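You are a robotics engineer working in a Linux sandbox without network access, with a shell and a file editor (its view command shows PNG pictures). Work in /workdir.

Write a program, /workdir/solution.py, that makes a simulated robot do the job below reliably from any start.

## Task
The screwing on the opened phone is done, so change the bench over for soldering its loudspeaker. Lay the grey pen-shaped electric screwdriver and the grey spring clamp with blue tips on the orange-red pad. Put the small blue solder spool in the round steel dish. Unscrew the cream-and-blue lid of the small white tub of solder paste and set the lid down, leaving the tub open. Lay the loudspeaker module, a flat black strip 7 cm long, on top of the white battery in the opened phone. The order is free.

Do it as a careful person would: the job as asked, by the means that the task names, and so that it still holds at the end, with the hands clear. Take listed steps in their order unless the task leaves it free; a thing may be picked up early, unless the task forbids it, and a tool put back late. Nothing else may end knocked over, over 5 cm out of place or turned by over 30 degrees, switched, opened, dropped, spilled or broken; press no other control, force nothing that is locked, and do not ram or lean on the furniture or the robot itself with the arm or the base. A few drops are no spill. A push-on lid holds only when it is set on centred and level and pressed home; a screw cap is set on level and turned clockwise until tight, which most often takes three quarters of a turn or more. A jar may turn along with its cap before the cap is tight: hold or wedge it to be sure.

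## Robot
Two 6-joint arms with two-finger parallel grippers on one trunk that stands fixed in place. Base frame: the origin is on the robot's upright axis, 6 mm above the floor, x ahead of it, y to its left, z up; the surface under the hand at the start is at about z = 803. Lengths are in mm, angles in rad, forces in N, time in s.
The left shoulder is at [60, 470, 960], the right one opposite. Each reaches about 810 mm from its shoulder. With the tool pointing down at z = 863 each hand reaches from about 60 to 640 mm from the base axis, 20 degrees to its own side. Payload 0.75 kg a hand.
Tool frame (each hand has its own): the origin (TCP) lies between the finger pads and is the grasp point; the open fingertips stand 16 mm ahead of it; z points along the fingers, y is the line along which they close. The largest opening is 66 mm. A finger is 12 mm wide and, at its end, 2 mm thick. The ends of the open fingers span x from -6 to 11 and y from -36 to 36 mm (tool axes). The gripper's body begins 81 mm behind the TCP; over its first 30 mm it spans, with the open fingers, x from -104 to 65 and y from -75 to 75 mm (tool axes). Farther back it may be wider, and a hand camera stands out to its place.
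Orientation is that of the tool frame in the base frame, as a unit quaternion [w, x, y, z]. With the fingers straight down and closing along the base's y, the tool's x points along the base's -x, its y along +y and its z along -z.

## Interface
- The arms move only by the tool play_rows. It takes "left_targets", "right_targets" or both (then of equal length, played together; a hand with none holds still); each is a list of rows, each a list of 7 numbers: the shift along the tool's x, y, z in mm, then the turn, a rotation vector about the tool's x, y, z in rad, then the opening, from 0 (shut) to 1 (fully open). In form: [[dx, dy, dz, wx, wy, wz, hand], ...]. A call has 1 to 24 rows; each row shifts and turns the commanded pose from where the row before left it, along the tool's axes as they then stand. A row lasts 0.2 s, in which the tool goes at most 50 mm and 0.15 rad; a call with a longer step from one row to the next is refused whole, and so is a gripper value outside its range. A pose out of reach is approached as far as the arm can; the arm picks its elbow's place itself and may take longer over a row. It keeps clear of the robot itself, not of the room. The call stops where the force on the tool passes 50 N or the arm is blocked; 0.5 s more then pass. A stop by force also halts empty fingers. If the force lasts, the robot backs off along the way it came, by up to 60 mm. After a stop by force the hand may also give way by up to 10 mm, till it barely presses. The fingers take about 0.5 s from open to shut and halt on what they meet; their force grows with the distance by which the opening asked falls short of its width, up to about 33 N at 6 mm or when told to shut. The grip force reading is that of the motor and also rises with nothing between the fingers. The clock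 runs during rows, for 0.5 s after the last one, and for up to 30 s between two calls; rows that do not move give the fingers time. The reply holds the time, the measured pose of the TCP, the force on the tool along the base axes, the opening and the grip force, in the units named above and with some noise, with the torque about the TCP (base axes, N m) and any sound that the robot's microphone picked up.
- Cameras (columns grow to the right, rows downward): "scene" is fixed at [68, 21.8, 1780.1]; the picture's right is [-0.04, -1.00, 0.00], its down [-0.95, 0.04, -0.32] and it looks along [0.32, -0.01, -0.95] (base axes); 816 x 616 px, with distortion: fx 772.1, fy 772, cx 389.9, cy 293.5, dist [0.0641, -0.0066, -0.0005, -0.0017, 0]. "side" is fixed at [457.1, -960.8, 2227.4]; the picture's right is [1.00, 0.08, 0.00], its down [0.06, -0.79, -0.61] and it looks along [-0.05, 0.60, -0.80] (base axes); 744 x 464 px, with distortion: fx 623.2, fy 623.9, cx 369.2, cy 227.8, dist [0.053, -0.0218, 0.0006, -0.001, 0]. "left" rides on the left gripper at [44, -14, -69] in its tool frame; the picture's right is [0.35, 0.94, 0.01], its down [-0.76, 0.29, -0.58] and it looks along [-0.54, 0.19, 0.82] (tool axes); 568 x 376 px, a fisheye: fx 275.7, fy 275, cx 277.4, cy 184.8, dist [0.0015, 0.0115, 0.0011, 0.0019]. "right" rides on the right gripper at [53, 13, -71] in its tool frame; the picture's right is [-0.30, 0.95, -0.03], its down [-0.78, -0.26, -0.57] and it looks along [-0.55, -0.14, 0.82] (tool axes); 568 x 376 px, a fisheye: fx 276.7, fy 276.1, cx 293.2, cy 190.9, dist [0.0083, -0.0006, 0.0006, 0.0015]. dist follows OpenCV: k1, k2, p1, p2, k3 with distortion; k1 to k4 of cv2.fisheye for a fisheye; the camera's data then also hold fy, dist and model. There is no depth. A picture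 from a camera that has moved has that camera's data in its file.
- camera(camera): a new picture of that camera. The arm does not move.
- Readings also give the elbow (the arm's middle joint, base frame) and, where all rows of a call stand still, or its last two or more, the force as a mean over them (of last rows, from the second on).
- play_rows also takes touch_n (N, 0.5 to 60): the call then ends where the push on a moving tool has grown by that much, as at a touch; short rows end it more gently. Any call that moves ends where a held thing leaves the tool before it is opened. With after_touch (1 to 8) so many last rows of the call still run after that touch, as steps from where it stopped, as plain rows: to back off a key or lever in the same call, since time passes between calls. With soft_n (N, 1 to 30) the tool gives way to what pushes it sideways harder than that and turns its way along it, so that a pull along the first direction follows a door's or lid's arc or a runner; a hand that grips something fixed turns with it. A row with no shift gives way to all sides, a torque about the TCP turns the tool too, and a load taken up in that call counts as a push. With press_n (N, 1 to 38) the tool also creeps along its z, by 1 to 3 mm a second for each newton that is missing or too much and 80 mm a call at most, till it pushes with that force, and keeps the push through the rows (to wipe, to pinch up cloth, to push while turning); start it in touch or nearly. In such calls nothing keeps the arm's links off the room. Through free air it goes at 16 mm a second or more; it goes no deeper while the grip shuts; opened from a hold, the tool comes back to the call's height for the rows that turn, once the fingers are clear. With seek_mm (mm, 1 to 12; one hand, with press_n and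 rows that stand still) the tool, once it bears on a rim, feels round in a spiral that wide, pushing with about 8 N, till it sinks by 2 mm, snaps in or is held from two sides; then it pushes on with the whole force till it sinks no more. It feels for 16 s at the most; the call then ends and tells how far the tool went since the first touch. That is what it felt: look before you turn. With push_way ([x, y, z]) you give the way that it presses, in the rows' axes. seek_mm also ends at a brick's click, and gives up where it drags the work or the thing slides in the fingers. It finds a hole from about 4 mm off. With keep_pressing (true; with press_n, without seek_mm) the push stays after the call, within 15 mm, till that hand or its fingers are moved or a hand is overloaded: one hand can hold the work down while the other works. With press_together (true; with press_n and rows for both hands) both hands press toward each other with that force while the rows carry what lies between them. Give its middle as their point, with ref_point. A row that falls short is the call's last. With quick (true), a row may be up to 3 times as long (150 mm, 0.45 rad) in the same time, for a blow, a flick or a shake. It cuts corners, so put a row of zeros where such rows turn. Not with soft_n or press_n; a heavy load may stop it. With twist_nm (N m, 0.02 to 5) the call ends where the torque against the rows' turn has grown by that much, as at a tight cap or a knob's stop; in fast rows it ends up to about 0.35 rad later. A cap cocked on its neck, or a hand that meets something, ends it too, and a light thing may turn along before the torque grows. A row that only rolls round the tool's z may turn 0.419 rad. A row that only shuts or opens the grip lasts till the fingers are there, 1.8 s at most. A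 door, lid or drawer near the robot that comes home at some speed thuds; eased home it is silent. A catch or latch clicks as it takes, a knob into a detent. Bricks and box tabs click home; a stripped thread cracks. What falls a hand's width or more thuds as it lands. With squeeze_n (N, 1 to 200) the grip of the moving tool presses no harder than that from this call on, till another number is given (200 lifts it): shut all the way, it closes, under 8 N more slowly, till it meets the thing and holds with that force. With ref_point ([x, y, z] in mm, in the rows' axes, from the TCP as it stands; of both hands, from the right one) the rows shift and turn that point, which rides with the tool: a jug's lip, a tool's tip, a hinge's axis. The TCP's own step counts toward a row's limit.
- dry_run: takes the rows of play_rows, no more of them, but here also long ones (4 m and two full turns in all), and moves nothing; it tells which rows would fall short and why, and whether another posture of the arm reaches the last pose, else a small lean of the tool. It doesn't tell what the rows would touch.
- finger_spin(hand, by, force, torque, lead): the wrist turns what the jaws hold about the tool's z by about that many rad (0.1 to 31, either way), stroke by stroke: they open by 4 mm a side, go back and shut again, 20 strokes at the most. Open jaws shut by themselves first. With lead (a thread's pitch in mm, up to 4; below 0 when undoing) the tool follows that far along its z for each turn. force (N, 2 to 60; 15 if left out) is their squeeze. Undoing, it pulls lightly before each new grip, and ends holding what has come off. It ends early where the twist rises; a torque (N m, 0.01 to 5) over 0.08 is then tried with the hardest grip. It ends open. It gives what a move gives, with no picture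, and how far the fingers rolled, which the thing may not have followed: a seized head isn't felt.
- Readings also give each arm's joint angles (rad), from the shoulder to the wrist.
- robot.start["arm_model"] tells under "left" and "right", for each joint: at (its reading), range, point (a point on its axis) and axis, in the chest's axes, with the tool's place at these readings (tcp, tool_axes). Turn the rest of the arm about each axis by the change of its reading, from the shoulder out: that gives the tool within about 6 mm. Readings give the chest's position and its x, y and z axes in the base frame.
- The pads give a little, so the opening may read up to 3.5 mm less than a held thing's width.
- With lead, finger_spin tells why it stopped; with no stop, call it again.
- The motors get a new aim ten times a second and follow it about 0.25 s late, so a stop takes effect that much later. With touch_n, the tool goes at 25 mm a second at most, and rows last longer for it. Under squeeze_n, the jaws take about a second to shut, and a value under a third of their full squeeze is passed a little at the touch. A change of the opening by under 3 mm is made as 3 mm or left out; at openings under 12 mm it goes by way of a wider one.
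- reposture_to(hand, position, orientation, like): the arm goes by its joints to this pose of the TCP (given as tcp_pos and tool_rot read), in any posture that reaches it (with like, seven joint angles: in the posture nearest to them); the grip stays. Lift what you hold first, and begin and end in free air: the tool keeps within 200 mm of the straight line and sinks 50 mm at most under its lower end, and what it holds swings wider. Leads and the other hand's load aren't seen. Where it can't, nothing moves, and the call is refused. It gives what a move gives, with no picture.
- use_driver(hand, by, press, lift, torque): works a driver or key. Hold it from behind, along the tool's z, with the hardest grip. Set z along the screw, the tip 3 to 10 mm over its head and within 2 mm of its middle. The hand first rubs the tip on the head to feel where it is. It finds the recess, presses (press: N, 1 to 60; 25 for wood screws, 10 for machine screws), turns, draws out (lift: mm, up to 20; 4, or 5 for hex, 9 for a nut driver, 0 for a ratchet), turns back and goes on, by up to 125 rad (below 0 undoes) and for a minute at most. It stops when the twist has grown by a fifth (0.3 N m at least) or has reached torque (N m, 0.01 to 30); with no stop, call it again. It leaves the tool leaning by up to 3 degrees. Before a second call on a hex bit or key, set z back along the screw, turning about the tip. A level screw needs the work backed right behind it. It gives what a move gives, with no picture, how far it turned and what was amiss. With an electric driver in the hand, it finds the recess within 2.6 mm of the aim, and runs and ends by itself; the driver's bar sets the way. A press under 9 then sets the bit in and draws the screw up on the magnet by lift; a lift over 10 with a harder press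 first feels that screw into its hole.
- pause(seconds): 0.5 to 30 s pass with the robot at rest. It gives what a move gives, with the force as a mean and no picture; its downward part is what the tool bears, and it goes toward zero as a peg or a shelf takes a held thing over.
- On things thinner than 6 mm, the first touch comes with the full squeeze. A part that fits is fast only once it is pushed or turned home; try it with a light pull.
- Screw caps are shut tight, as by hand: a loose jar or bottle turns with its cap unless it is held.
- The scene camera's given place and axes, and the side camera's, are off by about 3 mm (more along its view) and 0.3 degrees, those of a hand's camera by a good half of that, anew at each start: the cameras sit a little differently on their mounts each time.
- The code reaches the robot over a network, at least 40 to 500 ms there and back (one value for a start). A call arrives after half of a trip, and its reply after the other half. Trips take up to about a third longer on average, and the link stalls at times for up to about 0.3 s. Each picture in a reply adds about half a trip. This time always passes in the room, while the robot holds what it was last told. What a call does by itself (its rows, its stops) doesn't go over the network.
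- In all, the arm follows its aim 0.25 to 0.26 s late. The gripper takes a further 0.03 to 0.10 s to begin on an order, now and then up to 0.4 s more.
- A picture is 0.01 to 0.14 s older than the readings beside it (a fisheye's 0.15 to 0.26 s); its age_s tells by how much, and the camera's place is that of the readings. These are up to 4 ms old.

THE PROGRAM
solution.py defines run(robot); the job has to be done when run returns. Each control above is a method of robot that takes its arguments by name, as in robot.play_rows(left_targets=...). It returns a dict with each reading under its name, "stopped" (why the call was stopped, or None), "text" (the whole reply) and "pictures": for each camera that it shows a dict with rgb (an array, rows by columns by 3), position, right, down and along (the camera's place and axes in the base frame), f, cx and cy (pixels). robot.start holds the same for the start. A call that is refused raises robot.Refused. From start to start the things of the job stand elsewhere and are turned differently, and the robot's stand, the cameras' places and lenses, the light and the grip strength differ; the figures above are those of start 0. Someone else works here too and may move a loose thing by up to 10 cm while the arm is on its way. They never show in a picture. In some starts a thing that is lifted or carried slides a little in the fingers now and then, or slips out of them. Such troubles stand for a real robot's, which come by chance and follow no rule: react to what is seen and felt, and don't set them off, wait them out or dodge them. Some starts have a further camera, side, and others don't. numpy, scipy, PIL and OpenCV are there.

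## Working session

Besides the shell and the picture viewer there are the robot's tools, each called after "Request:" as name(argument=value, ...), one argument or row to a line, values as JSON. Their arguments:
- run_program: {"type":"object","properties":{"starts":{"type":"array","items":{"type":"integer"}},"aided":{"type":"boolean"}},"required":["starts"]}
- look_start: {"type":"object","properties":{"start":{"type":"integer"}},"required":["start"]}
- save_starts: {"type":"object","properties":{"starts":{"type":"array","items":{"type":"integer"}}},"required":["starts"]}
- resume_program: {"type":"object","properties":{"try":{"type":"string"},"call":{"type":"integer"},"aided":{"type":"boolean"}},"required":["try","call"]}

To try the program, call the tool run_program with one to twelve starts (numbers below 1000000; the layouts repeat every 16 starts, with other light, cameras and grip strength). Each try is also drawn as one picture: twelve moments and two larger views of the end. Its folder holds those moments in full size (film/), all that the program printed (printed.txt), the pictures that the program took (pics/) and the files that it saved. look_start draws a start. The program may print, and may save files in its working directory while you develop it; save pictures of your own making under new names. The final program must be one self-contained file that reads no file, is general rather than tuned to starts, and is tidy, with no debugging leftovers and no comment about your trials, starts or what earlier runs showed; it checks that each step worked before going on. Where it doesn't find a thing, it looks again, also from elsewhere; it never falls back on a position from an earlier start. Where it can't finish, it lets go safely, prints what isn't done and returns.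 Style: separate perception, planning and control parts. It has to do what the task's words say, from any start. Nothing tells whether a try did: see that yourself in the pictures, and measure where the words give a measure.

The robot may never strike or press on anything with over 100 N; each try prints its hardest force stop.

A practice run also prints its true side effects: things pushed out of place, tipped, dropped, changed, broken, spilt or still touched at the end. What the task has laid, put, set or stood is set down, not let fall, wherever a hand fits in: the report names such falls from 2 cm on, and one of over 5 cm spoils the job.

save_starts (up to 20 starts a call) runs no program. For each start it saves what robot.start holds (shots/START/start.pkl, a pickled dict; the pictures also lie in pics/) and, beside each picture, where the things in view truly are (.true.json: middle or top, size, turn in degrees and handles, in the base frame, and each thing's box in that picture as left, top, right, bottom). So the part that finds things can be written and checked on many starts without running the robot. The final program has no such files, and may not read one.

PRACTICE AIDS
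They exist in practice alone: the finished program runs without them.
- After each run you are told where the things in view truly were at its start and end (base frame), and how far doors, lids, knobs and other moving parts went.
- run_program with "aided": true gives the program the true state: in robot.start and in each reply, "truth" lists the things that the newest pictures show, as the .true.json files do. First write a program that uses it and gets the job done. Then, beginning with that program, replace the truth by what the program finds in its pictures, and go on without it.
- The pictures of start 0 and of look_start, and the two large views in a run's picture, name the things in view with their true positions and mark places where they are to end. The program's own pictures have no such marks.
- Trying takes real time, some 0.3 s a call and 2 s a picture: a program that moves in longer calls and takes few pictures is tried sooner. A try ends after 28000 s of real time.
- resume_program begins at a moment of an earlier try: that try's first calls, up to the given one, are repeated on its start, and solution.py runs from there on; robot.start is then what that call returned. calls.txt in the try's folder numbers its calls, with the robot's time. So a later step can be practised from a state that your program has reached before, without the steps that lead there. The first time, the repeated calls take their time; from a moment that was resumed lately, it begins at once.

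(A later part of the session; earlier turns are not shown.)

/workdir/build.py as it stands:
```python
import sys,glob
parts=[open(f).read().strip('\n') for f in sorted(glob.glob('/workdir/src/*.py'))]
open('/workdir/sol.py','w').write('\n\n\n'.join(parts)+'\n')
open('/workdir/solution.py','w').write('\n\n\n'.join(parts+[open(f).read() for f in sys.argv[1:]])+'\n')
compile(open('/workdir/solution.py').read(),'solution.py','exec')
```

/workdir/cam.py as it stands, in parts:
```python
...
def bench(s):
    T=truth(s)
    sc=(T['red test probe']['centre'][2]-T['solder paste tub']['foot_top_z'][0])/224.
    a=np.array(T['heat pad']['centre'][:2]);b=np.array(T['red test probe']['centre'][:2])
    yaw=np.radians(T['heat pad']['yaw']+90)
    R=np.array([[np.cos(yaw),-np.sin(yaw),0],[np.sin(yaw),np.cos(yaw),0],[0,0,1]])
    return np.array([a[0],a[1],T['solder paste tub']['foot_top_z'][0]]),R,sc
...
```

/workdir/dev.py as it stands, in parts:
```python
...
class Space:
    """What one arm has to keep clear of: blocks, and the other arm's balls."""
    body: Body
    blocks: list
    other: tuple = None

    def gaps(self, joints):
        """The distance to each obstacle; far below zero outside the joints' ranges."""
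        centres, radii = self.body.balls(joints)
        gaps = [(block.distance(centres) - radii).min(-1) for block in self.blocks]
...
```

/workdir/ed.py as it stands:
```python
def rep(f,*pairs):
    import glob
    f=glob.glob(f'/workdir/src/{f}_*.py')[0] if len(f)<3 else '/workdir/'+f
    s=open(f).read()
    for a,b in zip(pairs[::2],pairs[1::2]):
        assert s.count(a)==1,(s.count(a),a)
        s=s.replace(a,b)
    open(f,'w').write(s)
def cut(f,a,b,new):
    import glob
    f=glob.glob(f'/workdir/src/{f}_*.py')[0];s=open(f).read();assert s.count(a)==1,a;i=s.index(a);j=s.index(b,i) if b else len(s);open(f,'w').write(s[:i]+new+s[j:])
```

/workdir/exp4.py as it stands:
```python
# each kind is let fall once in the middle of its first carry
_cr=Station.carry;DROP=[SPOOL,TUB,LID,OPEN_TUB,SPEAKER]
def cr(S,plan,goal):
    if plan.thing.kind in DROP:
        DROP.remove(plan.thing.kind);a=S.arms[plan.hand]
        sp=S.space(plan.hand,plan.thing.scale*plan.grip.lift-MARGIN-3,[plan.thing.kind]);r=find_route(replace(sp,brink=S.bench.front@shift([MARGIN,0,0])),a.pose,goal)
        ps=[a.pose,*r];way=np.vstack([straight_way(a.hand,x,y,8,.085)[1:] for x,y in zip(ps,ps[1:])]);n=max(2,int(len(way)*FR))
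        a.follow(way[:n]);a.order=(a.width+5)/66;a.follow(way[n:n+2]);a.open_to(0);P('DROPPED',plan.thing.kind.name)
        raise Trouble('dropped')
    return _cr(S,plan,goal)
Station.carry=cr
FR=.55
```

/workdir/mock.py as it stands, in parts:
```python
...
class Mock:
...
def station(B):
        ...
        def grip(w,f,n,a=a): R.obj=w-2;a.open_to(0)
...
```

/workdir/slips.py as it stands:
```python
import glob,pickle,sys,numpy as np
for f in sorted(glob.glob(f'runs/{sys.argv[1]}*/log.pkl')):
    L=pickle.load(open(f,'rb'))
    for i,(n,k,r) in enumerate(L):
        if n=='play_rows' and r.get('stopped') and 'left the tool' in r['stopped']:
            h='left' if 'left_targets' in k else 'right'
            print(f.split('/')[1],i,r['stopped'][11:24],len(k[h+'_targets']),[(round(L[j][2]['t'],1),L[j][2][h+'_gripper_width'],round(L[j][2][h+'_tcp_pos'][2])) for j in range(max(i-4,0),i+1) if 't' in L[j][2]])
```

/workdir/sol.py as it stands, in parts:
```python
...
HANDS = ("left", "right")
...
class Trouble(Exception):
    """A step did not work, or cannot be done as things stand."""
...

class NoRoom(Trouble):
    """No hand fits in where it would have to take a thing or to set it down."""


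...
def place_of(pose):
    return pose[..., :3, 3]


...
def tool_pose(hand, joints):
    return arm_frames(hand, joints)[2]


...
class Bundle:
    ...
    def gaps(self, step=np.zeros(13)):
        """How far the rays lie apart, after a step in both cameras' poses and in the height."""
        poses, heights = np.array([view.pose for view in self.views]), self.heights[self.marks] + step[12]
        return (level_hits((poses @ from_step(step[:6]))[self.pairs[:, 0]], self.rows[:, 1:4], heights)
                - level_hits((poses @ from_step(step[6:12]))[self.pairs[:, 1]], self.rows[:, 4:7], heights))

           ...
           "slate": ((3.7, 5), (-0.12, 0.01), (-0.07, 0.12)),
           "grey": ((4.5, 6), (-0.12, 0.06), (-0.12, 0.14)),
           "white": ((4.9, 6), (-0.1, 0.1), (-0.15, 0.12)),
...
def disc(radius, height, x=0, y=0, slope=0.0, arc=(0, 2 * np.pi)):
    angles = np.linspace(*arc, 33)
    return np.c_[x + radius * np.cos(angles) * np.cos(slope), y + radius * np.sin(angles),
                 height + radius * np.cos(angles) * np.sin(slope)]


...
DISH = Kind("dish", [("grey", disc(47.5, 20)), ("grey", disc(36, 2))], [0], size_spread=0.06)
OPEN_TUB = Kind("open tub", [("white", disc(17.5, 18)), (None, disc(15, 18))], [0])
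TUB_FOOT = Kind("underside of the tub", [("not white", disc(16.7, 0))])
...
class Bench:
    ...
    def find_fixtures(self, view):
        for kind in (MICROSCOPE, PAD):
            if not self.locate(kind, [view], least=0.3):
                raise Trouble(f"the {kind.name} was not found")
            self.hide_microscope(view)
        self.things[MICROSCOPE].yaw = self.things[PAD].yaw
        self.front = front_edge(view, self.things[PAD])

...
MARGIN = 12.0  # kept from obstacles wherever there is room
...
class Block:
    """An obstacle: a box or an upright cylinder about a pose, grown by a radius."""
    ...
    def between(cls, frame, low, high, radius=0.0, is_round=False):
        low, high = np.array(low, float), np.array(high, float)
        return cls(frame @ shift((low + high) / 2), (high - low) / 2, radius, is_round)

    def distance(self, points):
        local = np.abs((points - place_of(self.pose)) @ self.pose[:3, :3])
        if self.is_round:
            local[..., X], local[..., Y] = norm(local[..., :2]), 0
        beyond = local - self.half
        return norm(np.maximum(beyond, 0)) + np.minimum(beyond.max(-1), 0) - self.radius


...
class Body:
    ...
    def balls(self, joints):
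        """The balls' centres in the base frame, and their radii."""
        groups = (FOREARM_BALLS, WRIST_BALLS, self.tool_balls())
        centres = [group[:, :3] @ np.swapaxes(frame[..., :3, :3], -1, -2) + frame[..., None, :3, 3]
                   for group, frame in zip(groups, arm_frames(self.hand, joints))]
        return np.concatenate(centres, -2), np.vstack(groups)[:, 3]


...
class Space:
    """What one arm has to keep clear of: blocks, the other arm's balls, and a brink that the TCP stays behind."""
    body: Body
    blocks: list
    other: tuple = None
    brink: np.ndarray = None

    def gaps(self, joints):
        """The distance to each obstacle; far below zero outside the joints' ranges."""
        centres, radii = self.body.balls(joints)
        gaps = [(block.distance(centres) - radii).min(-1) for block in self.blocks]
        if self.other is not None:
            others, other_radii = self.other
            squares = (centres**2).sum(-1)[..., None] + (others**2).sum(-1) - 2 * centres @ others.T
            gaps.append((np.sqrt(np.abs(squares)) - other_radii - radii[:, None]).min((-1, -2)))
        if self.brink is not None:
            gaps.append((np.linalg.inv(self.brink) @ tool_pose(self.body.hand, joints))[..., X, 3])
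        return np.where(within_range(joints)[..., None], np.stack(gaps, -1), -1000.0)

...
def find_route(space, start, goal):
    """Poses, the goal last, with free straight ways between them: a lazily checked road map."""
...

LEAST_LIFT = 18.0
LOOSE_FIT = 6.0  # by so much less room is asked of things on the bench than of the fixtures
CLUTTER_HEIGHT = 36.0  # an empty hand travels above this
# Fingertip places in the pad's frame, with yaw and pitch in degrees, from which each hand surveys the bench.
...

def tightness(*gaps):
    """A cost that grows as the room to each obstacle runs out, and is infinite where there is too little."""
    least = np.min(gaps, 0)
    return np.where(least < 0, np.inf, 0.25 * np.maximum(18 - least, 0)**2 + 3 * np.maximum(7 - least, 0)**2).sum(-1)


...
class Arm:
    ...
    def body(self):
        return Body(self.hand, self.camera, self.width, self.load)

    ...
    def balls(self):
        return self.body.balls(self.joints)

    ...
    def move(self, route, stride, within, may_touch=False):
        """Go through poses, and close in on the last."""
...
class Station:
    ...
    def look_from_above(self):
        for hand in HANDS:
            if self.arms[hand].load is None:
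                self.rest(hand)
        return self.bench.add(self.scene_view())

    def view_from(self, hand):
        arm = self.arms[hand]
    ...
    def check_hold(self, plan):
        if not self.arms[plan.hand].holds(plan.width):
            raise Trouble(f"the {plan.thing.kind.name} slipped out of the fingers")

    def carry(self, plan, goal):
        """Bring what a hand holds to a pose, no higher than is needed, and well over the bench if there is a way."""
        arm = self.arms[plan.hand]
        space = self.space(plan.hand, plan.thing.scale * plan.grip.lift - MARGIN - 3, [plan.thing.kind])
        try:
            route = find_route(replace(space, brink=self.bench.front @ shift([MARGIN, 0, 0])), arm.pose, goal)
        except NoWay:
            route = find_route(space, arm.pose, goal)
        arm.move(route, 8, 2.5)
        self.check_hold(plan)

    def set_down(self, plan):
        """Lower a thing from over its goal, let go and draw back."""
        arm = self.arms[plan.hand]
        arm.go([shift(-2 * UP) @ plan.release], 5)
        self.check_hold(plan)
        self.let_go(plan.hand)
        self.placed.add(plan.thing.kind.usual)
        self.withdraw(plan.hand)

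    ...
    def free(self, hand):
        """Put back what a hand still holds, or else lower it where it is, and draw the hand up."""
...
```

View /workdir/v/p.jpg

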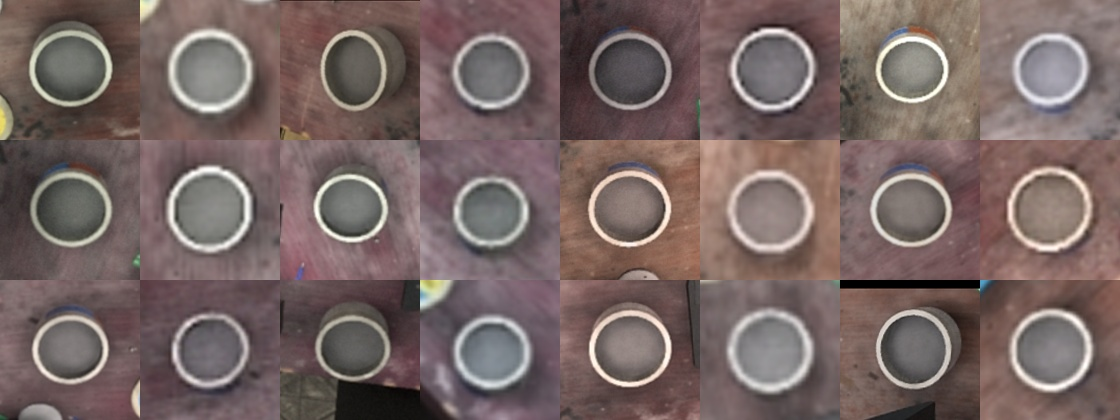

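```bash
cd /workdir && export OMP_NUM_THREADS=1 OPENBLAS_NUM_THREADS=1 && python3 - <<'E'
from ed import *
rep('d','''           "grey": ((4.5''','''           "paste": ((4, 5.3), (-0.06, 0.08), (-0.1, 0.1)),
           "grey": ((4.5''','''(None, disc(15, 18))''','''("paste", disc(15, 18))''')
rep('e','''blocks, the other arm's balls, and a brink that the TCP stays behind."""''','''blocks, and the other arm's balls."""''',
'''    brink: np.ndarray = None
''','''    bounds: Block = None  # within which the TCP stays
''','''        if self.brink is not None:
            gaps.append((np.linalg.inv(self.brink) @ tool_pose(self.body.hand, joints))[..., X, 3])
''','''        if self.bounds:
            gaps.append(-self.bounds.distance(place_of(tool_pose(self.body.hand, joints))))
''')
cut('h','    def carry(','    def set_down(','''    def carry(self, plan, goal):
        """Bring what a hand holds to a pose; low and well over the bench if there is such a way, in case it slips."""
        arm = self.arms[plan.hand]
        space = self.space(plan.hand, plan.thing.scale * plan.grip.lift - MARGIN - 3, [plan.thing.kind])
        try:
            route = find_route(replace(space, bounds=carrying_bounds(self.bench, plan)), arm.pose, goal)
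        except NoWay:
            route = find_route(space, arm.pose, goal)
        arm.move(route, 8, 2.5)
        self.check_hold(plan)

''')
rep('f','''def tightness(''','''def carrying_bounds(bench, plan):
    top = SAFE_FALL + place_of(plan.grasp)[Z] - plan.thing.place[Z]
    return Block.between(bench.front, (MARGIN, -1000, -1000), (1000, 1000, top + MARGIN))


def tightness(''','''LEAST_LIFT = 18.0
''','''LEAST_LIFT = 18.0
SAFE_FALL = 44.0
''')
rep('a','''class NoRoom(Trouble):''','''class NotFound(Trouble):
    """No camera shows a thing, from wherever it looks."""


class NoRoom(Trouble):''')
rep('h','''            raise Trouble(f"the {kind.name} was not found")''','''            raise NotFound(f"the {kind.name} was not found")''')
rep('i','''            for hand in HANDS:
                station.free(hand)

''','''            for hand in HANDS:
                station.free(hand)
            if isinstance(trouble, NotFound):
                return

''')
E
python3 build.py && python3 mock.py
```

```text
1: 0s 2s 2s 1s 3s 56 655 19 12 ('left', -18, -1, 4, 76) spoo(79,31,28) scre(121,36,28) clam(50,33,47) tub(51,41,65) lid(43,56,50) open(54,32,16) loud(62,27,29)
3: 0s 3s 4s 3s 1s 56 680 67 12 ('left', -14, -1, 4, 55) spoo(59,31,31) scre(125,38,26) clam(64,41,57) tub(41,41,85) lid(43,57,51) open(42,32,33) loud(63,27,28)
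4: 0s 1s 2s 1s 2s 57 634 57 12 ('right', -18, -1, 4, 54) spoo(49,32,39) scre(123,37,30) clam(60,34,47) tub(52,41,65) lid(48,57,44) open(54,32,16) loud(62,30,27)
2: 0s 3s 2s 2s 2s 56 667 16 8 ('left', -13, 9, 4, 121) spoo(62,30,34) scre(113,34,25) clam(53,38,42) tub(41,41,75) lid(45,57,42) open(44,32,26) loud(47,26,28)
8: 1s 2s 2s 1s 1s 56 648 13 11 ('left', -8, -1, 4, 65) spoo(48,33,41) scre(118,37,30) clam(46,36,48) tub(45,41,65) lid(43,56,44) open(47,32,16) loud(58,27,28)
5: 1s 3s 3s 1s 10s 56 646 99 11 ('left', -15, -1, 4, 67) spoo(18,37,43) scre(119,37,30) clam(58,42,49) tub(47,41,64) lid(47,57,38) open(49,32,15) loud(17,38,69)
9: 1s 3s 3s 2s 4s 56 673 32 11 ('left', -13, -1, 4, 102) spoo(53,31,37) scre(115,37,27) clam(54,41,53) tub(48,41,65) lid(36,56,55) open(50,32,15) loud(58,25,23)
7: 1s 4s 4s 3s 1s 56 657 14 9 ('left', -16, 9, 4, 99) spoo(50,31,36) scre(109,32,24) clam(52,40,45) tub(24,41,78) lid(43,55,44) open(33,33,28) loud(54,26,29)
10: 0s 1s 4s 2s 1s 56 707 80 11 ('left', -14, -1, 4, 63) spoo(47,32,26) scre(126,37,29) clam(37,41,93) tub(49,41,86) lid(51,57,45) open(51,33,38) loud(64,28,29)
12: 2s 1s 1s 1s 1s 57 626 71 12 ('right', -18, -1, 4, 64) spoo(31,37,52) scre(125,37,28) clam(65,35,48) tub(52,41,65) lid(51,57,44) open(54,32,15) loud(63,30,27)
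14: 0s 1s 2s 1s 2s 56 642 18 11 ('left', -17, -1, 4, 79) spoo(42,31,32) scre(116,34,26) clam(49,40,43) tub(43,41,65) lid(42,56,37) open(45,32,16) loud(53,26,28)
15: 0s 1s 2s 9s 1s 56 692 17 11 ('left', -8, -1, 4, 77) spoo(43,27,28) scre(114,34,27) clam(53,37,43) tub(34,41,91) lid(52,56,63) open(33,36,42) loud(54,26,27)
```

```bash
cd /workdir && sed -n 66,200p src/a_geometry.py; cat src/b_views.py src/c_calibration.py
```

```text
def shift(offset):
    """Poses that only shift."""
    offset = np.asarray(offset, float)
    pose = np.tile(np.eye(4), offset.shape[:-1] + (1, 1))
    pose[..., :3, 3] = offset
    return pose


def turned_about(places, yaws):
    """Poses at each of some places with each of some headings."""
    return (shift(places)[:, None] @ spin(Z, yaws)).reshape(-1, 4, 4)


def from_step(step):
    """Poses from six numbers: a shift and a rotation vector."""
    step = np.asarray(step, float)
    pose = shift(step[..., :3])
    pose[..., :3, :3] = Rotation.from_rotvec(step[..., 3:]).as_matrix()
    return pose


def step_between(first, second):
    """The shift and rotation vector, in the first pose's axes, that lead to the second."""
    pose = np.linalg.inv(first) @ second
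    return np.concatenate([place_of(pose), Rotation.from_matrix(pose[..., :3, :3]).as_rotvec()], -1)


def place_of(pose):
    return pose[..., :3, 3]


def yaw_of(pose):
    return np.arctan2(pose[..., 1, 0], pose[..., 0, 0])


def apply(pose, points):
    """Points given in one pose's axes, in the frame of that pose."""
    return np.asarray(points, float) @ pose[:3, :3].T + place_of(pose)


def norm(vectors):
    return np.linalg.norm(vectors, axis=-1)


def hand_pose(tips, yaw, pitch=0.0, lean=0.0):
    """The tool pose that has the fingertips at a point.

    The hand's camera looks toward yaw. Pitch tips the fingers that way and lean to the side.
    """
    return shift(tips) @ spin(Z, yaw) @ spin(X, lean) @ spin(Y, np.pi - pitch) @ shift(-FINGERTIP)


def tips_of(pose):
    return place_of(pose @ shift(FINGERTIP))


def shoulder_of(hand):
    return np.array([60.0, 470.0 * SIDE[hand], 960.0])


def arm_frames(hand, joints):
    """The forearm's and the wrist link's frames (at the wrist, x outward) and the tool pose."""
    waist, shoulder, elbow, twist, bend, roll = np.moveaxis(np.asarray(joints, float), -1, 0)
    way = -SIDE[hand]
    forearm = (shift(shoulder_of(hand)) @ spin(Z, way * waist) @ spin(Y, shoulder) @ shift(UPPER_ARM)
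               @ spin(Y, elbow - np.pi / 2) @ shift([FOREARM, 0, 0]) @ spin(X, way * twist))
    wrist = forearm @ spin(Y, bend)
    return forearm, wrist, wrist @ spin(X, way * roll) @ (shift([WRIST_TO_TCP, 0, 0]) @ spin(Y, np.pi / 2))


def tool_pose(hand, joints):
    return arm_frames(hand, joints)[2]


def joints_for(hand, pose):
    """Joint angles for tool poses. A pose out of reach gives a straight elbow."""
    way = -SIDE[hand]
    wrist = place_of(pose) - WRIST_TO_TCP * pose[..., :3, Z] - shoulder_of(hand)
    heading = np.arctan2(wrist[..., Y], wrist[..., X])
    rise = np.arctan2(wrist[..., Z], norm(wrist[..., :2]))
    span, upper = norm(wrist), norm(UPPER_ARM)
    upper_rise = rise + np.arccos(np.clip((upper**2 + span**2 - FOREARM**2) / (2 * upper * span), -1, 1))
    fore_rise = rise - np.arccos(np.clip((FOREARM**2 + span**2 - upper**2) / (2 * FOREARM * span), -1, 1))
    shoulder = np.arctan2(UPPER_ARM[Z], UPPER_ARM[X]) - upper_rise
    rest = spin(Y, fore_rise) @ spin(Z, -heading) @ pose @ spin(Y, -np.pi / 2)
    return np.stack([way * heading, shoulder, np.pi / 2 - fore_rise - shoulder,
                     way * np.arctan2(rest[..., 1, 0], -rest[..., 2, 0]),
                     np.arccos(np.clip(rest[..., 0, 0], -1, 1)),
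                     way * np.arctan2(rest[..., 0, 1], rest[..., 0, 2])], -1)


def within_range(joints):
    return np.all((joints > JOINT_LOW) & (joints < JOINT_HIGH), -1)
# =============================================================================
# Perception: pictures and their geometry
# =============================================================================

# Corners of one finger in tool axes, with y counted outward from its pad.
FINGER_CORNERS = np.array([(7.8, 0.5, 16), (-2.1, 0.5, 16), (7.8, 2.3, 16), (-2.1, 2.3, 16),
                           (20.5, 7.1, -45), (-24.7, 7.1, -45), (20.5, 27.8, -45), (-24.7, 27.8, -45),
                           (20.5, 7.1, -70), (-24.7, 7.1, -70)])
# Stretches of its outline as the hand's camera sees it: two corners, and shares of the way between them.
FINGER_OUTLINE = ((6, 2, 0.45, 0.95), (0, 1, 0.25, 0.75), (1, 5, 0.05, 0.55))
FISHEYE_FIELD = 1.02


def finger_corners(opening):
    return [(FINGER_CORNERS + [0, opening / 2, 0]) * [1, side, 1] for side in (1, -1)]


@dataclass(eq=False)
class View:
    """One picture. The camera's pose has x to the picture's right, y down and z along the view."""
    camera: str
    rgb: np.ndarray
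    lens: dict
    given: np.ndarray  # the camera's pose as it was reported
    pose: np.ndarray  # and as it is best known
    valid: np.ndarray  # 1 where the picture shows the bench and nothing in front of it
    joints: np.ndarray = None  # as read, if the camera rides on a hand
    opening: float = 0.0

    @classmethod
    def of(cls, camera, picture, joints=None, opening=0.0):
        pose = shift(picture["position"])
        left, _, right = np.linalg.svd(np.transpose([picture[axis] for axis in ("right", "down", "along")]))
        pose[:3, :3] = left @ right
        lens = {"fisheye": picture.get("model") == "fisheye",
                "focal": np.array([picture["f"], picture.get("fy", picture["f"])]),
                "centre": np.array([picture["cx"], picture["cy"]]),
                "dist": np.r_[picture.get("dist", []), np.zeros(5)][:5]}
        rgb = np.ascontiguousarray(picture["rgb"], np.uint8)
        off_axis = norm((np.indices(rgb.shape[1::-1]).T - lens["centre"]) / lens["focal"])
        valid = np.ascontiguousarray(off_axis < (FISHEYE_FIELD if lens["fisheye"] else np.inf), np.uint8)
        return cls(camera, rgb, lens, pose, pose, valid, joints, opening)

    def pixels_of(self, local):
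        """Pixels of points given in the camera's axes."""
        k1, k2, k3, k4, k5 = self.lens["dist"]
        if self.lens["fisheye"]:
            across = np.hypot(local[..., X], local[..., Y]) + 1e-9
            angle = np.arctan2(across, local[..., Z])
            square = np.minimum(angle**2, 1.5)
            bent = angle * (1 + square * (k1 + square * (k2 + square * (k3 + square * k4))))
            plane = local[..., :2] * (bent / across)[..., None]
        else:
            x, y = np.moveaxis(local[..., :2] / np.maximum(local[..., Z:], 1), -1, 0)
            square = np.minimum(x * x + y * y, 2)
            gain = 1 + square * (k1 + square * (k2 + square * k5))
            plane = np.stack([x * gain + 2 * k3 * x * y + k4 * (square + 2 * x * x),
                              y * gain + 2 * k4 * x * y + k3 * (square + 2 * y * y)], -1)
        return plane * self.lens["focal"] + self.lens["centre"]

    def project(self, points):
        return self.pixels_of((points - place_of(self.pose)) @ self.pose[:3, :3])

    def pixel_size(self, point):
        return norm(point - place_of(self.pose)) / self.lens["focal"][0]

    def hide(self, corners):
        """Mask what a convex body covers, given by its corners in the camera's axes."""
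        edges = np.linspace(corners[:, None], corners[None], 7).reshape(-1, 3)
        hull = cv2.convexHull(np.clip(self.pixels_of(edges), -3000, 3000).astype(np.int32))
        cv2.fillConvexPoly(self.valid, hull, 0)
        cv2.polylines(self.valid, [hull], True, 0, 12 if self.lens["fisheye"] else 3)

    def without(self, outline):
        """The same view with a flat polygon masked, given by its corners in the base frame."""
        view = replace(self, valid=self.valid.copy())
        view.shades = self.shades
        ring = np.linspace(outline, np.roll(outline, -1, 0), 30, axis=1).reshape(-1, 3)
        cv2.fillPoly(view.valid, [np.clip(self.project(ring), -3000, 3000).astype(np.int32)], 0)
        return view

    def hide_balls(self, centres, radii):
        for pixel, radius in zip(self.project(centres), radii / self.pixel_size(centres)):
            cv2.circle(self.valid, np.clip(pixel, -3000, 3000).astype(int), int(radius) + 2, 0, -1)

    def blur_for(self, grid):
        """The blur, in pixels, that keeps a level grid's samples from missing anything."""
        return 0.4 * norm(grid[0, 1] - grid[0, 0]) / self.pixel_size(grid[::8, ::8]).min()

    @cached_property
    def shades(self):
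        """Lightness, redness and blueness as logarithms, without the camera's colour cast."""
        red, green, blue = np.moveaxis(np.log(blurred(self.rgb, 0.6) + 8), -1, 0)
        shades = np.stack([(red + green + blue) / 3, red - green, blue - green], -1)
        pale = shades[(shades[..., 0] > 4.9) & (self.rgb.max(-1) < 252) & (norm(shades[..., 1:]) < 0.25)]
        if len(pale) > 200:
            shades[..., 1:] -= np.median(pale[pale[:, 0] >= np.median(pale[:, 0]), 1:], 0)
        return shades


def blurred(image, width):
    return cv2.GaussianBlur(image.astype(np.float32), (0, 0), width)


def sample(image, pixels):
    """An image's values at an array of pixels; zero outside it."""
    if not pixels.size:
        return np.zeros(pixels.shape[:-1] + image.shape[2:], image.dtype)
    grid = pixels.astype(np.float32).reshape(-1, pixels.shape[-2], 2)
    return cv2.remap(image, grid, None, cv2.INTER_LINEAR).reshape(pixels.shape[:-1] + image.shape[2:])


def level_grid(low, high, height, cell):
    """Points of a level rectangle, indexed by x and then y."""
    xs, ys = np.meshgrid(np.arange(low[X], high[X], cell), np.arange(low[Y], high[Y], cell), indexing="ij")
    return np.stack([xs, ys, np.full_like(xs, height)], -1)
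# =============================================================================
# Perception: where the cameras and hands truly are, from landmarks on the bench
# =============================================================================

BENCH_AREA = ((190.0, -560.0), (780.0, 560.0))
TINY = 1e-5  # the step for numerical slopes
USUAL_RELIEF = 8.0  # how high things stand on the bench, on average
PATCH = 10  # half the width of a landmark's patch, in cells
# The likely size of each unknown error.
ARM_ERRORS = np.array([0.015, 0.015, 0.015, 0.05, 0.05, 0.05,  # the joints' offsets
                       0.01, 0.01, 0.01, 0.01,  # their sag under the arm's weight
                       0.4, 0.4, 0.4, 0.003, 0.003, 0.003])  # the camera's mount
FIXED_CAMERA_ERRORS = np.array([2.5, 2.5, 5, 0.004, 0.004, 0.004])
SINGLE_VIEW_ERRORS = np.array([0.4, 0.4, 0.4, 0.002, 0.002, 0.002])


def well_seen(view, points):
    """Which points a view shows from not too flat an angle."""
    rays = place_of(view.pose) - points
    return (sample(view.valid, view.project(points)) > 0) & (rays[..., Z] > 0.55 * norm(rays))


def landmarks_of(view, height):
    """Points of a level, spread evenly over a view's picture."""
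    grid = level_grid(*BENCH_AREA, height, 3.0)
    points = grid[well_seen(view, grid)]
    if not len(points):
        return points
    squares = view.project(points) / 14
    order = np.argsort(norm(squares - np.round(squares)))
    return points[order][np.unique(np.round(squares[order]), axis=0, return_index=True)[1]]


def texture(view, grid):
    """The fine detail of a view from above, and where a whole patch of it is seen."""
    pixels = view.project(grid)
    colours = np.log(sample(blurred(view.rgb, view.blur_for(grid)), pixels) + 12)
    seen = sample(view.valid, pixels).astype(np.float32)
    mean = blurred(colours * seen[..., None], 3.5) / (blurred(seen, 3.5)[..., None] + 1e-6)
    return blurred((colours - mean) * seen[..., None], 0.8), cv2.blur(seen, (2 * PATCH + 1,) * 2) > 0.9


def match_patch(patch, window):
    """A patch's offset from a window's middle and how unsure that is, in cells; or None."""
    fit = cv2.matchTemplate(window, patch, cv2.TM_CCORR_NORMED)
    a, b = np.unravel_index(fit.argmax(), fit.shape)
    if fit[a, b] < 0.62 or min(a, b) == 0 or max(a, b) == len(fit) - 1:
        return None
    top = fit[a - 1:a + 2, b - 1:b + 2].astype(float)
    skew = (top[0, 0] + top[2, 2] - top[0, 2] - top[2, 0]) / 4
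    bend = -np.array([[top[:, 1] @ [1, -2, 1], skew], [skew, top[1] @ [1, -2, 1]]])
    sharpness = np.linalg.eigvalsh(bend)[0]
    if sharpness < 0.035:
        return None
    peak = [a, b] + np.linalg.solve(bend, [top[2, 1] - top[0, 1], top[1, 2] - top[1, 0]]) / 2
    return peak - len(fit) // 2, 0.1 + 0.3 * np.sqrt(abs(1 - top[1, 1]) / sharpness)


def match_views(view, other, landmarks, height, coarseness, reach):
    """Find a view's landmarks in another, within reach cells of where a level puts them.

    A row holds the landmark's number, its ray in each camera's axes, the doubt in mm and the contrast.
    """
    rays = landmarks - place_of(view.pose)
    points = landmarks + rays * (height - landmarks[:, Z:]) / rays[:, Z:]
    shared = np.flatnonzero(well_seen(other, points))
    if len(shared) < 12:
        return np.zeros((0, 9))
    area, border = points[shared], PATCH + reach + 1
    cell = np.percentile(np.maximum(view.pixel_size(area), other.pixel_size(area)), 40)
    cell *= coarseness * (1.1 if other.camera in HANDS else 0.7)
    grid = level_grid(area.min(0) - (border + 2) * cell, area.max(0) + (border + 2) * cell, height, cell)
    (one, one_whole), (two, two_whole) = texture(view, grid), texture(other, grid)
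    rows = []
    for number, (i, j) in zip(shared, np.round((area - grid[0, 0])[:, :2] / cell).astype(int)):
        patch = one[i - PATCH:i + PATCH + 1, j - PATCH:j + PATCH + 1]
        found = one_whole[i, j] and two_whole[i, j] and match_patch(
            patch, two[i - border:i + border + 1, j - border:j + border + 1])
        if found:
            one_whole[i - 5:i + 6, j - 5:j + 6] = False
            rows.append([number, *points[number], *(points[number] + cell * np.r_[found[0], 0]),
                         cell * found[1], patch.std()])
    rows = np.reshape(rows, (-1, 9))
    rows[:, 1:4] = apply(np.linalg.inv(view.pose), rows[:, 1:4])
    rows[:, 4:7] = apply(np.linalg.inv(other.pose), rows[:, 4:7])
    return rows


def level_hits(poses, rays, heights):
    """Where rays, each from its camera pose, come to a height."""
    ways = np.einsum("nij,nj->ni", poses[:, :3, :3], rays)
    return (place_of(poses) + ways * ((heights - poses[:, Z, 3]) / ways[:, Z])[:, None])[:, :2]


def lowest_level(heights, guess):
    """The lowest height at which many points lie."""
    levels = guess + np.arange(-40, 40, 0.1)
    crowd = np.exp(-0.5 * (heights - levels[:, None])**2).sum(1)
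    return levels[np.argmax((crowd >= 0.4 * crowd.max()) & (crowd == ndimage.maximum_filter1d(crowd, 61)))]


def finger_shift(views, mount):
    """How far a hand's camera sits from its given place, from the outline of the open fingers."""
    grey = np.mean([np.log(view.rgb.mean(-1) + 8) for view in views], 0).astype(np.float32)

    def outline(moved):
        pixels, normals = [], []
        for side, corners in zip((1, -1), finger_corners(np.mean([view.opening for view in views]))):
            for a, b, start, end in FINGER_OUTLINE:
                points = corners[a] + np.linspace(start, end, 8)[:, None] * (corners[b] - corners[a])
                pixels.append(views[0].pixels_of(apply(np.linalg.inv(mount), points - moved)))
                along = np.gradient(pixels[-1], axis=0)
                normals.append(along[:, ::-1] * [-side, side] / norm(along)[:, None])
        return np.vstack(pixels), np.vstack(normals)

    moved, across = np.zeros(3), np.arange(-14, 14.1, 0.25)
    for _ in range(3):
        pixels, normals = outline(moved)
        rise = ndimage.gaussian_filter1d(sample(grey, pixels[:, None] + across[:, None] * normals[:, None]), 3, order=1)
        edges = pixels + across[rise.argmax(1), None] * normals
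        moved = least_squares(lambda by: np.r_[((outline(by)[0] - edges) * normals).sum(1), by / 6], moved, loss="soft_l1").x
    return moved


def overhangs(hand, joints):
    """How far out from the shoulder the hand's weight and the elbow are."""
    weight = place_of(tool_pose(hand, joints) @ shift(-140 * UP)) - shoulder_of(hand)
    return norm(weight[..., :2]), UPPER_ARM[X] * np.cos(joints[..., 1]) + UPPER_ARM[Z] * np.sin(joints[..., 1])


def joint_errors(hand, joints, errors):
    """By how much the true joint angles differ from the read ones."""
    forearm, wrist, tool = arm_frames(hand, joints)
    reach, elbow = overhangs(hand, joints)
    hanging = np.cross(tool[..., :3, Z], -UP)
    loads = np.stack([reach / 400 - 1, (reach - elbow) / 300 - 1, -SIDE[hand] * (hanging * forearm[..., :3, X]).sum(-1),
                      (hanging * wrist[..., :3, Y]).sum(-1)], -1)
    return errors[:6] + (loads * errors[6:10]) @ np.eye(6)[1:5]


class Bundle:
    """All sightings of landmarks as flat arrays. Each has two rays, which should meet at its height."""

    def __init__(self, views, landmarks, matches):
        self.views = views
        self.firsts = dict(zip(landmarks, np.cumsum([0, *map(len, landmarks.values())])))
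        self.heights = np.concatenate([points[:, Z] for points in landmarks.values()])
        self.rows = np.vstack([*matches.values()])
        self.marks = np.concatenate([self.firsts[pair[0]] + rows[:, 0] for pair, rows in matches.items()]).astype(int)
        self.pairs = np.repeat([[*map(views.index, pair)] for pair in matches], [*map(len, matches.values())], 0)
        self.doubts = self.rows[:, 7]
        self.plain = np.bincount(self.marks, self.rows[:, 8] < 0.06, len(self.heights)) > 0

    def gaps(self, step=np.zeros(13)):
        """How far the rays lie apart, after a step in both cameras' poses and in the height."""
        poses, heights = np.array([view.pose for view in self.views]), self.heights[self.marks] + step[12]
        return (level_hits((poses @ from_step(step[:6]))[self.pairs[:, 0]], self.rows[:, 1:4], heights)
                - level_hits((poses @ from_step(step[6:12]))[self.pairs[:, 1]], self.rows[:, 4:7], heights))

    def equations(self, tolerance):
        """Normal equations in the views' poses, the bench's height and the landmarks' heights."""
        gaps, allowed = self.gaps(), tolerance * self.doubts[:, None]
        weights = 1 / (1 + (norm(gaps)[:, None] / allowed / 2)**2) / allowed
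        slopes = np.stack([(self.gaps(step) - gaps) * weights / TINY for step in TINY * np.eye(13)], -1)
        size = 6 * len(self.views) + 1
        columns = np.repeat(np.c_[(6 * self.pairs[..., None] + np.arange(6)).reshape(-1, 12), size + self.marks], 2, 0)
        jacobian = sparse.csr_matrix((slopes.ravel(), columns.ravel(), np.arange(0, columns.size + 1, 13)),
                                     (gaps.size, size + len(self.heights)))
        return jacobian.T @ jacobian, -jacobian.T @ (gaps * weights).ravel()


class Calibration:
    """The true poses of cameras and hands, and the bench's height, fitted to all views so far."""

    def __init__(self):
        self.height = None
        self.views, self.mounts = [], {}
        self.matches = {}  # by pair of views
        self.landmarks = {}  # by view
        self.likely = {hand: ARM_ERRORS for hand in HANDS}  # by camera and by view, as are the errors
        self.errors = {hand: 0 * ARM_ERRORS for hand in HANDS}
        self.agreeing = np.zeros(0)  # by view, how many of its sightings fit

    def true_joints(self, hand, read):
        return read + joint_errors(hand, read, self.errors[hand])

    def read_joints(self, hand, true):
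        return true - joint_errors(hand, true - self.errors[hand][:6], self.errors[hand])

    def pose_of(self, view, shared, own):
        if view.camera not in HANDS:
            return view.given @ from_step(shared)
        tool = tool_pose(view.camera, view.joints + joint_errors(view.camera, view.joints, shared))
        return tool @ shift(FINGERTIP) @ from_step(shared[10:] + own) @ shift(-FINGERTIP) @ self.mounts[view.camera]

    def enter(self, view):
        """Give a view its pose, as far as that is known without looking at it."""
        self.views.append(view)
        for key, likely in ((view.camera, FIXED_CAMERA_ERRORS), (view, SINGLE_VIEW_ERRORS)):
            self.likely.setdefault(key, likely)
            self.errors.setdefault(key, 0 * likely)
        if view.camera in HANDS:
            self.find_mount(view.camera)
            for corners in finger_corners(view.opening):
                view.hide(apply(np.linalg.inv(self.mounts[view.camera]), corners))
        view.pose = self.pose_of(view, self.errors[view.camera], self.errors[view])

    def find_mount(self, hand):
        views = [view for view in self.views if view.camera == hand]
        given = np.array([np.linalg.inv(tool_pose(hand, view.joints)) @ view.given for view in views])
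        mount = given[0] @ from_step(step_between(given[0], given).mean(0))
        for view in views:
            view.joints = joints_for(hand, view.given @ np.linalg.inv(mount))
        wide = [view for view in views if view.opening > FULL_OPENING - 1]
        self.mounts[hand] = shift(finger_shift(wide, mount)) @ mount if wide else mount

    def tie(self, view):
        """Match a hand's view with the earlier ones that share most with it, and fit everything anew."""
        landmarks = landmarks_of(view, self.height + 5)
        if len(landmarks) < 12:
            return
        fixed = {other.camera: other for other in self.views[::-1] if other.camera not in HANDS}
        moving = sorted(self.landmarks, key=lambda other: -np.sum(
            well_seen(other, landmarks) * np.minimum(view.pixel_size(landmarks) / other.pixel_size(landmarks), 1)))
        earlier = sum(other.camera == view.camera for other in moving)
        for coarseness, reach in ((2, 26), (2, 10), (1, 5))[(earlier > 0) + (earlier > 2):]:
            landmarks = self.landmarks[view] = landmarks_of(view, self.height + 5)
            for other in [*fixed.values(), *moving[:4]]:
                rows = np.vstack([match_views(view, other, landmarks, self.height + above, coarseness, reach)
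                                  for above in ((0, 11) if coarseness == 1 else (5,))])
                rows = rows[np.argsort(rows[:, 7])]
                self.matches[view, other] = rows[np.unique(rows[:, 0], return_index=True)[1]]
            self.adjust([coarseness * reach, reach, 3, 2, 1.5, 1.5, 1.5, 1.5])

    def place_views(self, errors):
        """Take all errors from one vector, and set the views' poses by them."""
        self.errors = dict(zip(self.errors, np.split(errors, np.cumsum([*map(len, self.errors.values())]))))
        for view in self.views:
            view.pose = self.pose_of(view, self.errors[view.camera], self.errors[view])

    def pose_slopes(self):
        """How each view's pose changes with each of the errors."""
        rows = []
        for view in self.views:
            errors = np.r_[self.errors[view.camera], self.errors[view]]
            poses = np.array([self.pose_of(view, each[:-6], each[-6:]) for each in errors + TINY * np.eye(len(errors))])
            slopes = step_between(view.pose, poses).T / TINY
            blocks = {view.camera: slopes[:, :-6], view: slopes[:, -6:]}
            rows.append([blocks.get(key, np.zeros((6, len(each)))) for key, each in self.errors.items()])
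        return np.block(rows)

    def adjust(self, tolerances):
        """Bundle adjustment: Gauss-Newton steps in the errors, the bench's height and the landmarks' heights."""
        bundle = Bundle(self.views, self.landmarks, self.matches)
        if len(bundle.rows) < 10:
            return
        likely, errors = np.concatenate([*self.likely.values(), [30]]), np.concatenate([*self.errors.values()])
        self.place_views(errors)
        chain = sparse.block_diag([self.pose_slopes(), [[1]]]).toarray()
        size = len(chain)
        over_bench = sparse.hstack([sparse.csr_matrix((len(bundle.heights), size - 1)),
                                    -np.ones((len(bundle.heights), 1)), sparse.eye(len(bundle.heights))])
        former_height = self.height
        for tolerance in tolerances:
            normal, pull = bundle.equations(tolerance)
            bare = bundle.plain & (normal.diagonal()[size:] * tolerance**2 > 1)
            weights = (15.0 * len(self.landmarks))**-2 / np.hypot(1, (bundle.heights - self.height) / 60)
            if tolerance < 2 and bare.sum() > 40:
                self.height = lowest_level(bundle.heights[bare], former_height)
                weights += 3 * bare * np.clip(1 - ((bundle.heights - self.height) / 2.5)**2, 0, 1)**2
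            normal = (normal + over_bench.T @ sparse.diags(weights) @ over_bench).tocsr()
            pull -= over_bench.T @ (weights * (bundle.heights - self.height))
            link, inverse = normal[:size, size:], sparse.diags(1 / normal.diagonal()[size:])
            reduced = (normal[:size, :size] - link @ inverse @ link.T).toarray()
            step = np.linalg.solve(chain.T @ reduced @ chain + np.diag(likely**-2),
                                   chain.T @ (pull[:size] - link @ inverse @ pull[size:]) - np.r_[errors, 0] / likely**2)
            bundle.heights += inverse @ (pull[size:] - link.T @ (chain @ step))
            self.height, errors = self.height + step[-1], errors + step[:-1]
            self.place_views(errors)
        for view, landmarks in self.landmarks.items():
            landmarks[:, Z] = bundle.heights[bundle.firsts[view]:][:len(landmarks)]
        self.agreeing = np.bincount(bundle.pairs[:, 0], norm(bundle.gaps()) < 2 * bundle.doubts, len(self.views))


def rough_height(fixed, moving):
    """The level at which the hands' views agree best with a fixed view."""
    def agreement(view, height):
        rows = match_views(view, fixed, landmarks_of(view, height), height, 2, 26)
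        if len(rows) < 5:
            return 0, 0
        fit, inliers = cv2.estimateAffinePartial2D(*(apply(each.pose, rays)[:, :2].astype(np.float32) for each, rays in (
            (view, rows[:, 1:4]), (fixed, rows[:, 4:7]))), ransacReprojThreshold=6)
        near, far = view.pose[Z, 3] - height, fixed.pose[Z, 3] - height
        ratio = norm(fit[:, 0])
        return inliers.sum(), height + (1 - ratio) / (1 / near - ratio / far)

    votes = np.array([agreement(view, height) for view in moving for height in range(680, 860, 30)])
    if votes[:, 0].max() < 12:
        raise Trouble("the hands' cameras and the scene camera show nothing in common")
    return np.average(votes[:, 1], weights=votes[:, 0]**2) - USUAL_RELIEF
```

```bash
cd /workdir && awk 'length>120 {print FILENAME":"FNR": "$0}' src/*.py
```

```text
src/c_calibration.py:121:         moved = least_squares(lambda by: np.r_[((outline(by)[0] - edges) * normals).sum(1), by / 6], moved, loss="soft_l1").x
src/c_calibration.py:276:                                    chain.T @ (pull[:size] - link @ inverse @ pull[size:]) - np.r_[errors, 0] / likely**2)
src/c_calibration.py:291:         fit, inliers = cv2.estimateAffinePartial2D(*(apply(each.pose, rays)[:, :2].astype(np.float32) for each, rays in (
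src/d_things.py:80:             depths = np.array([cv2.pointPolygonTest(outline[:, :2].astype(np.float32), spot[:2], True) for _, outline in faces])
src/d_things.py:92:                                  for colour, radius in (("charcoal", 17.5), (None, 11.7)) for y in (-33.3, 33.3)], range(-40, 41, 4))
src/d_things.py:95:                               ("charcoal", mirrored(18, (-11.5, 1.5), (-8.5, 4), (18, 4), (21, 1.5)))], range(0, 360, 3))
src/d_things.py:96: CLAMP = Kind("clamp", [("grey", polygon(11, (-45.5, 14.3 * side), (20, 6.7 * side), (20, 4 * side), (-45.5, 11.6 * side)))
src/d_things.py:230:     grid = level_grid(np.array(area[0]) - half * cell, np.array(area[1]) + half * cell, ground + scale * kind.level, cell)
src/d_things.py:251:         if thing.score > 0.15 and all(norm(thing.place - other.place) > 12 or np.cos(thing.yaw - other.yaw) < 0.8 for other in best):
src/f_plans.py:44: OVERHANGS = {DRIVER: polygon(0, (28, 14), (28, -14), (-80, 0), (-88, 0), (-96, 0)), CLAMP: polygon(0, (3, 15), (3, -15))}
src/f_plans.py:68:         return replace(self, grasp=pose, lifted=self.lifted @ error, over=self.over @ error, release=self.release @ error)
src/f_plans.py:79:     blocks = [TRUNK] + [Block.between(microscope.pose, bench.scale * (LENS_AHEAD + low), bench.scale * (LENS_AHEAD + high),
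src/f_plans.py:118:     return [pad.pose @ hand_pose([x * pad.scale, y * pad.scale, z], *np.radians(angles)) for x, y, z, *angles in SURVEY[hand]]
src/h_station.py:145:                 return plan_transfer(bench, [self.arms[plan.hand].body], seen, grips, *goals_for(bench, seen), plan.grasp)
```

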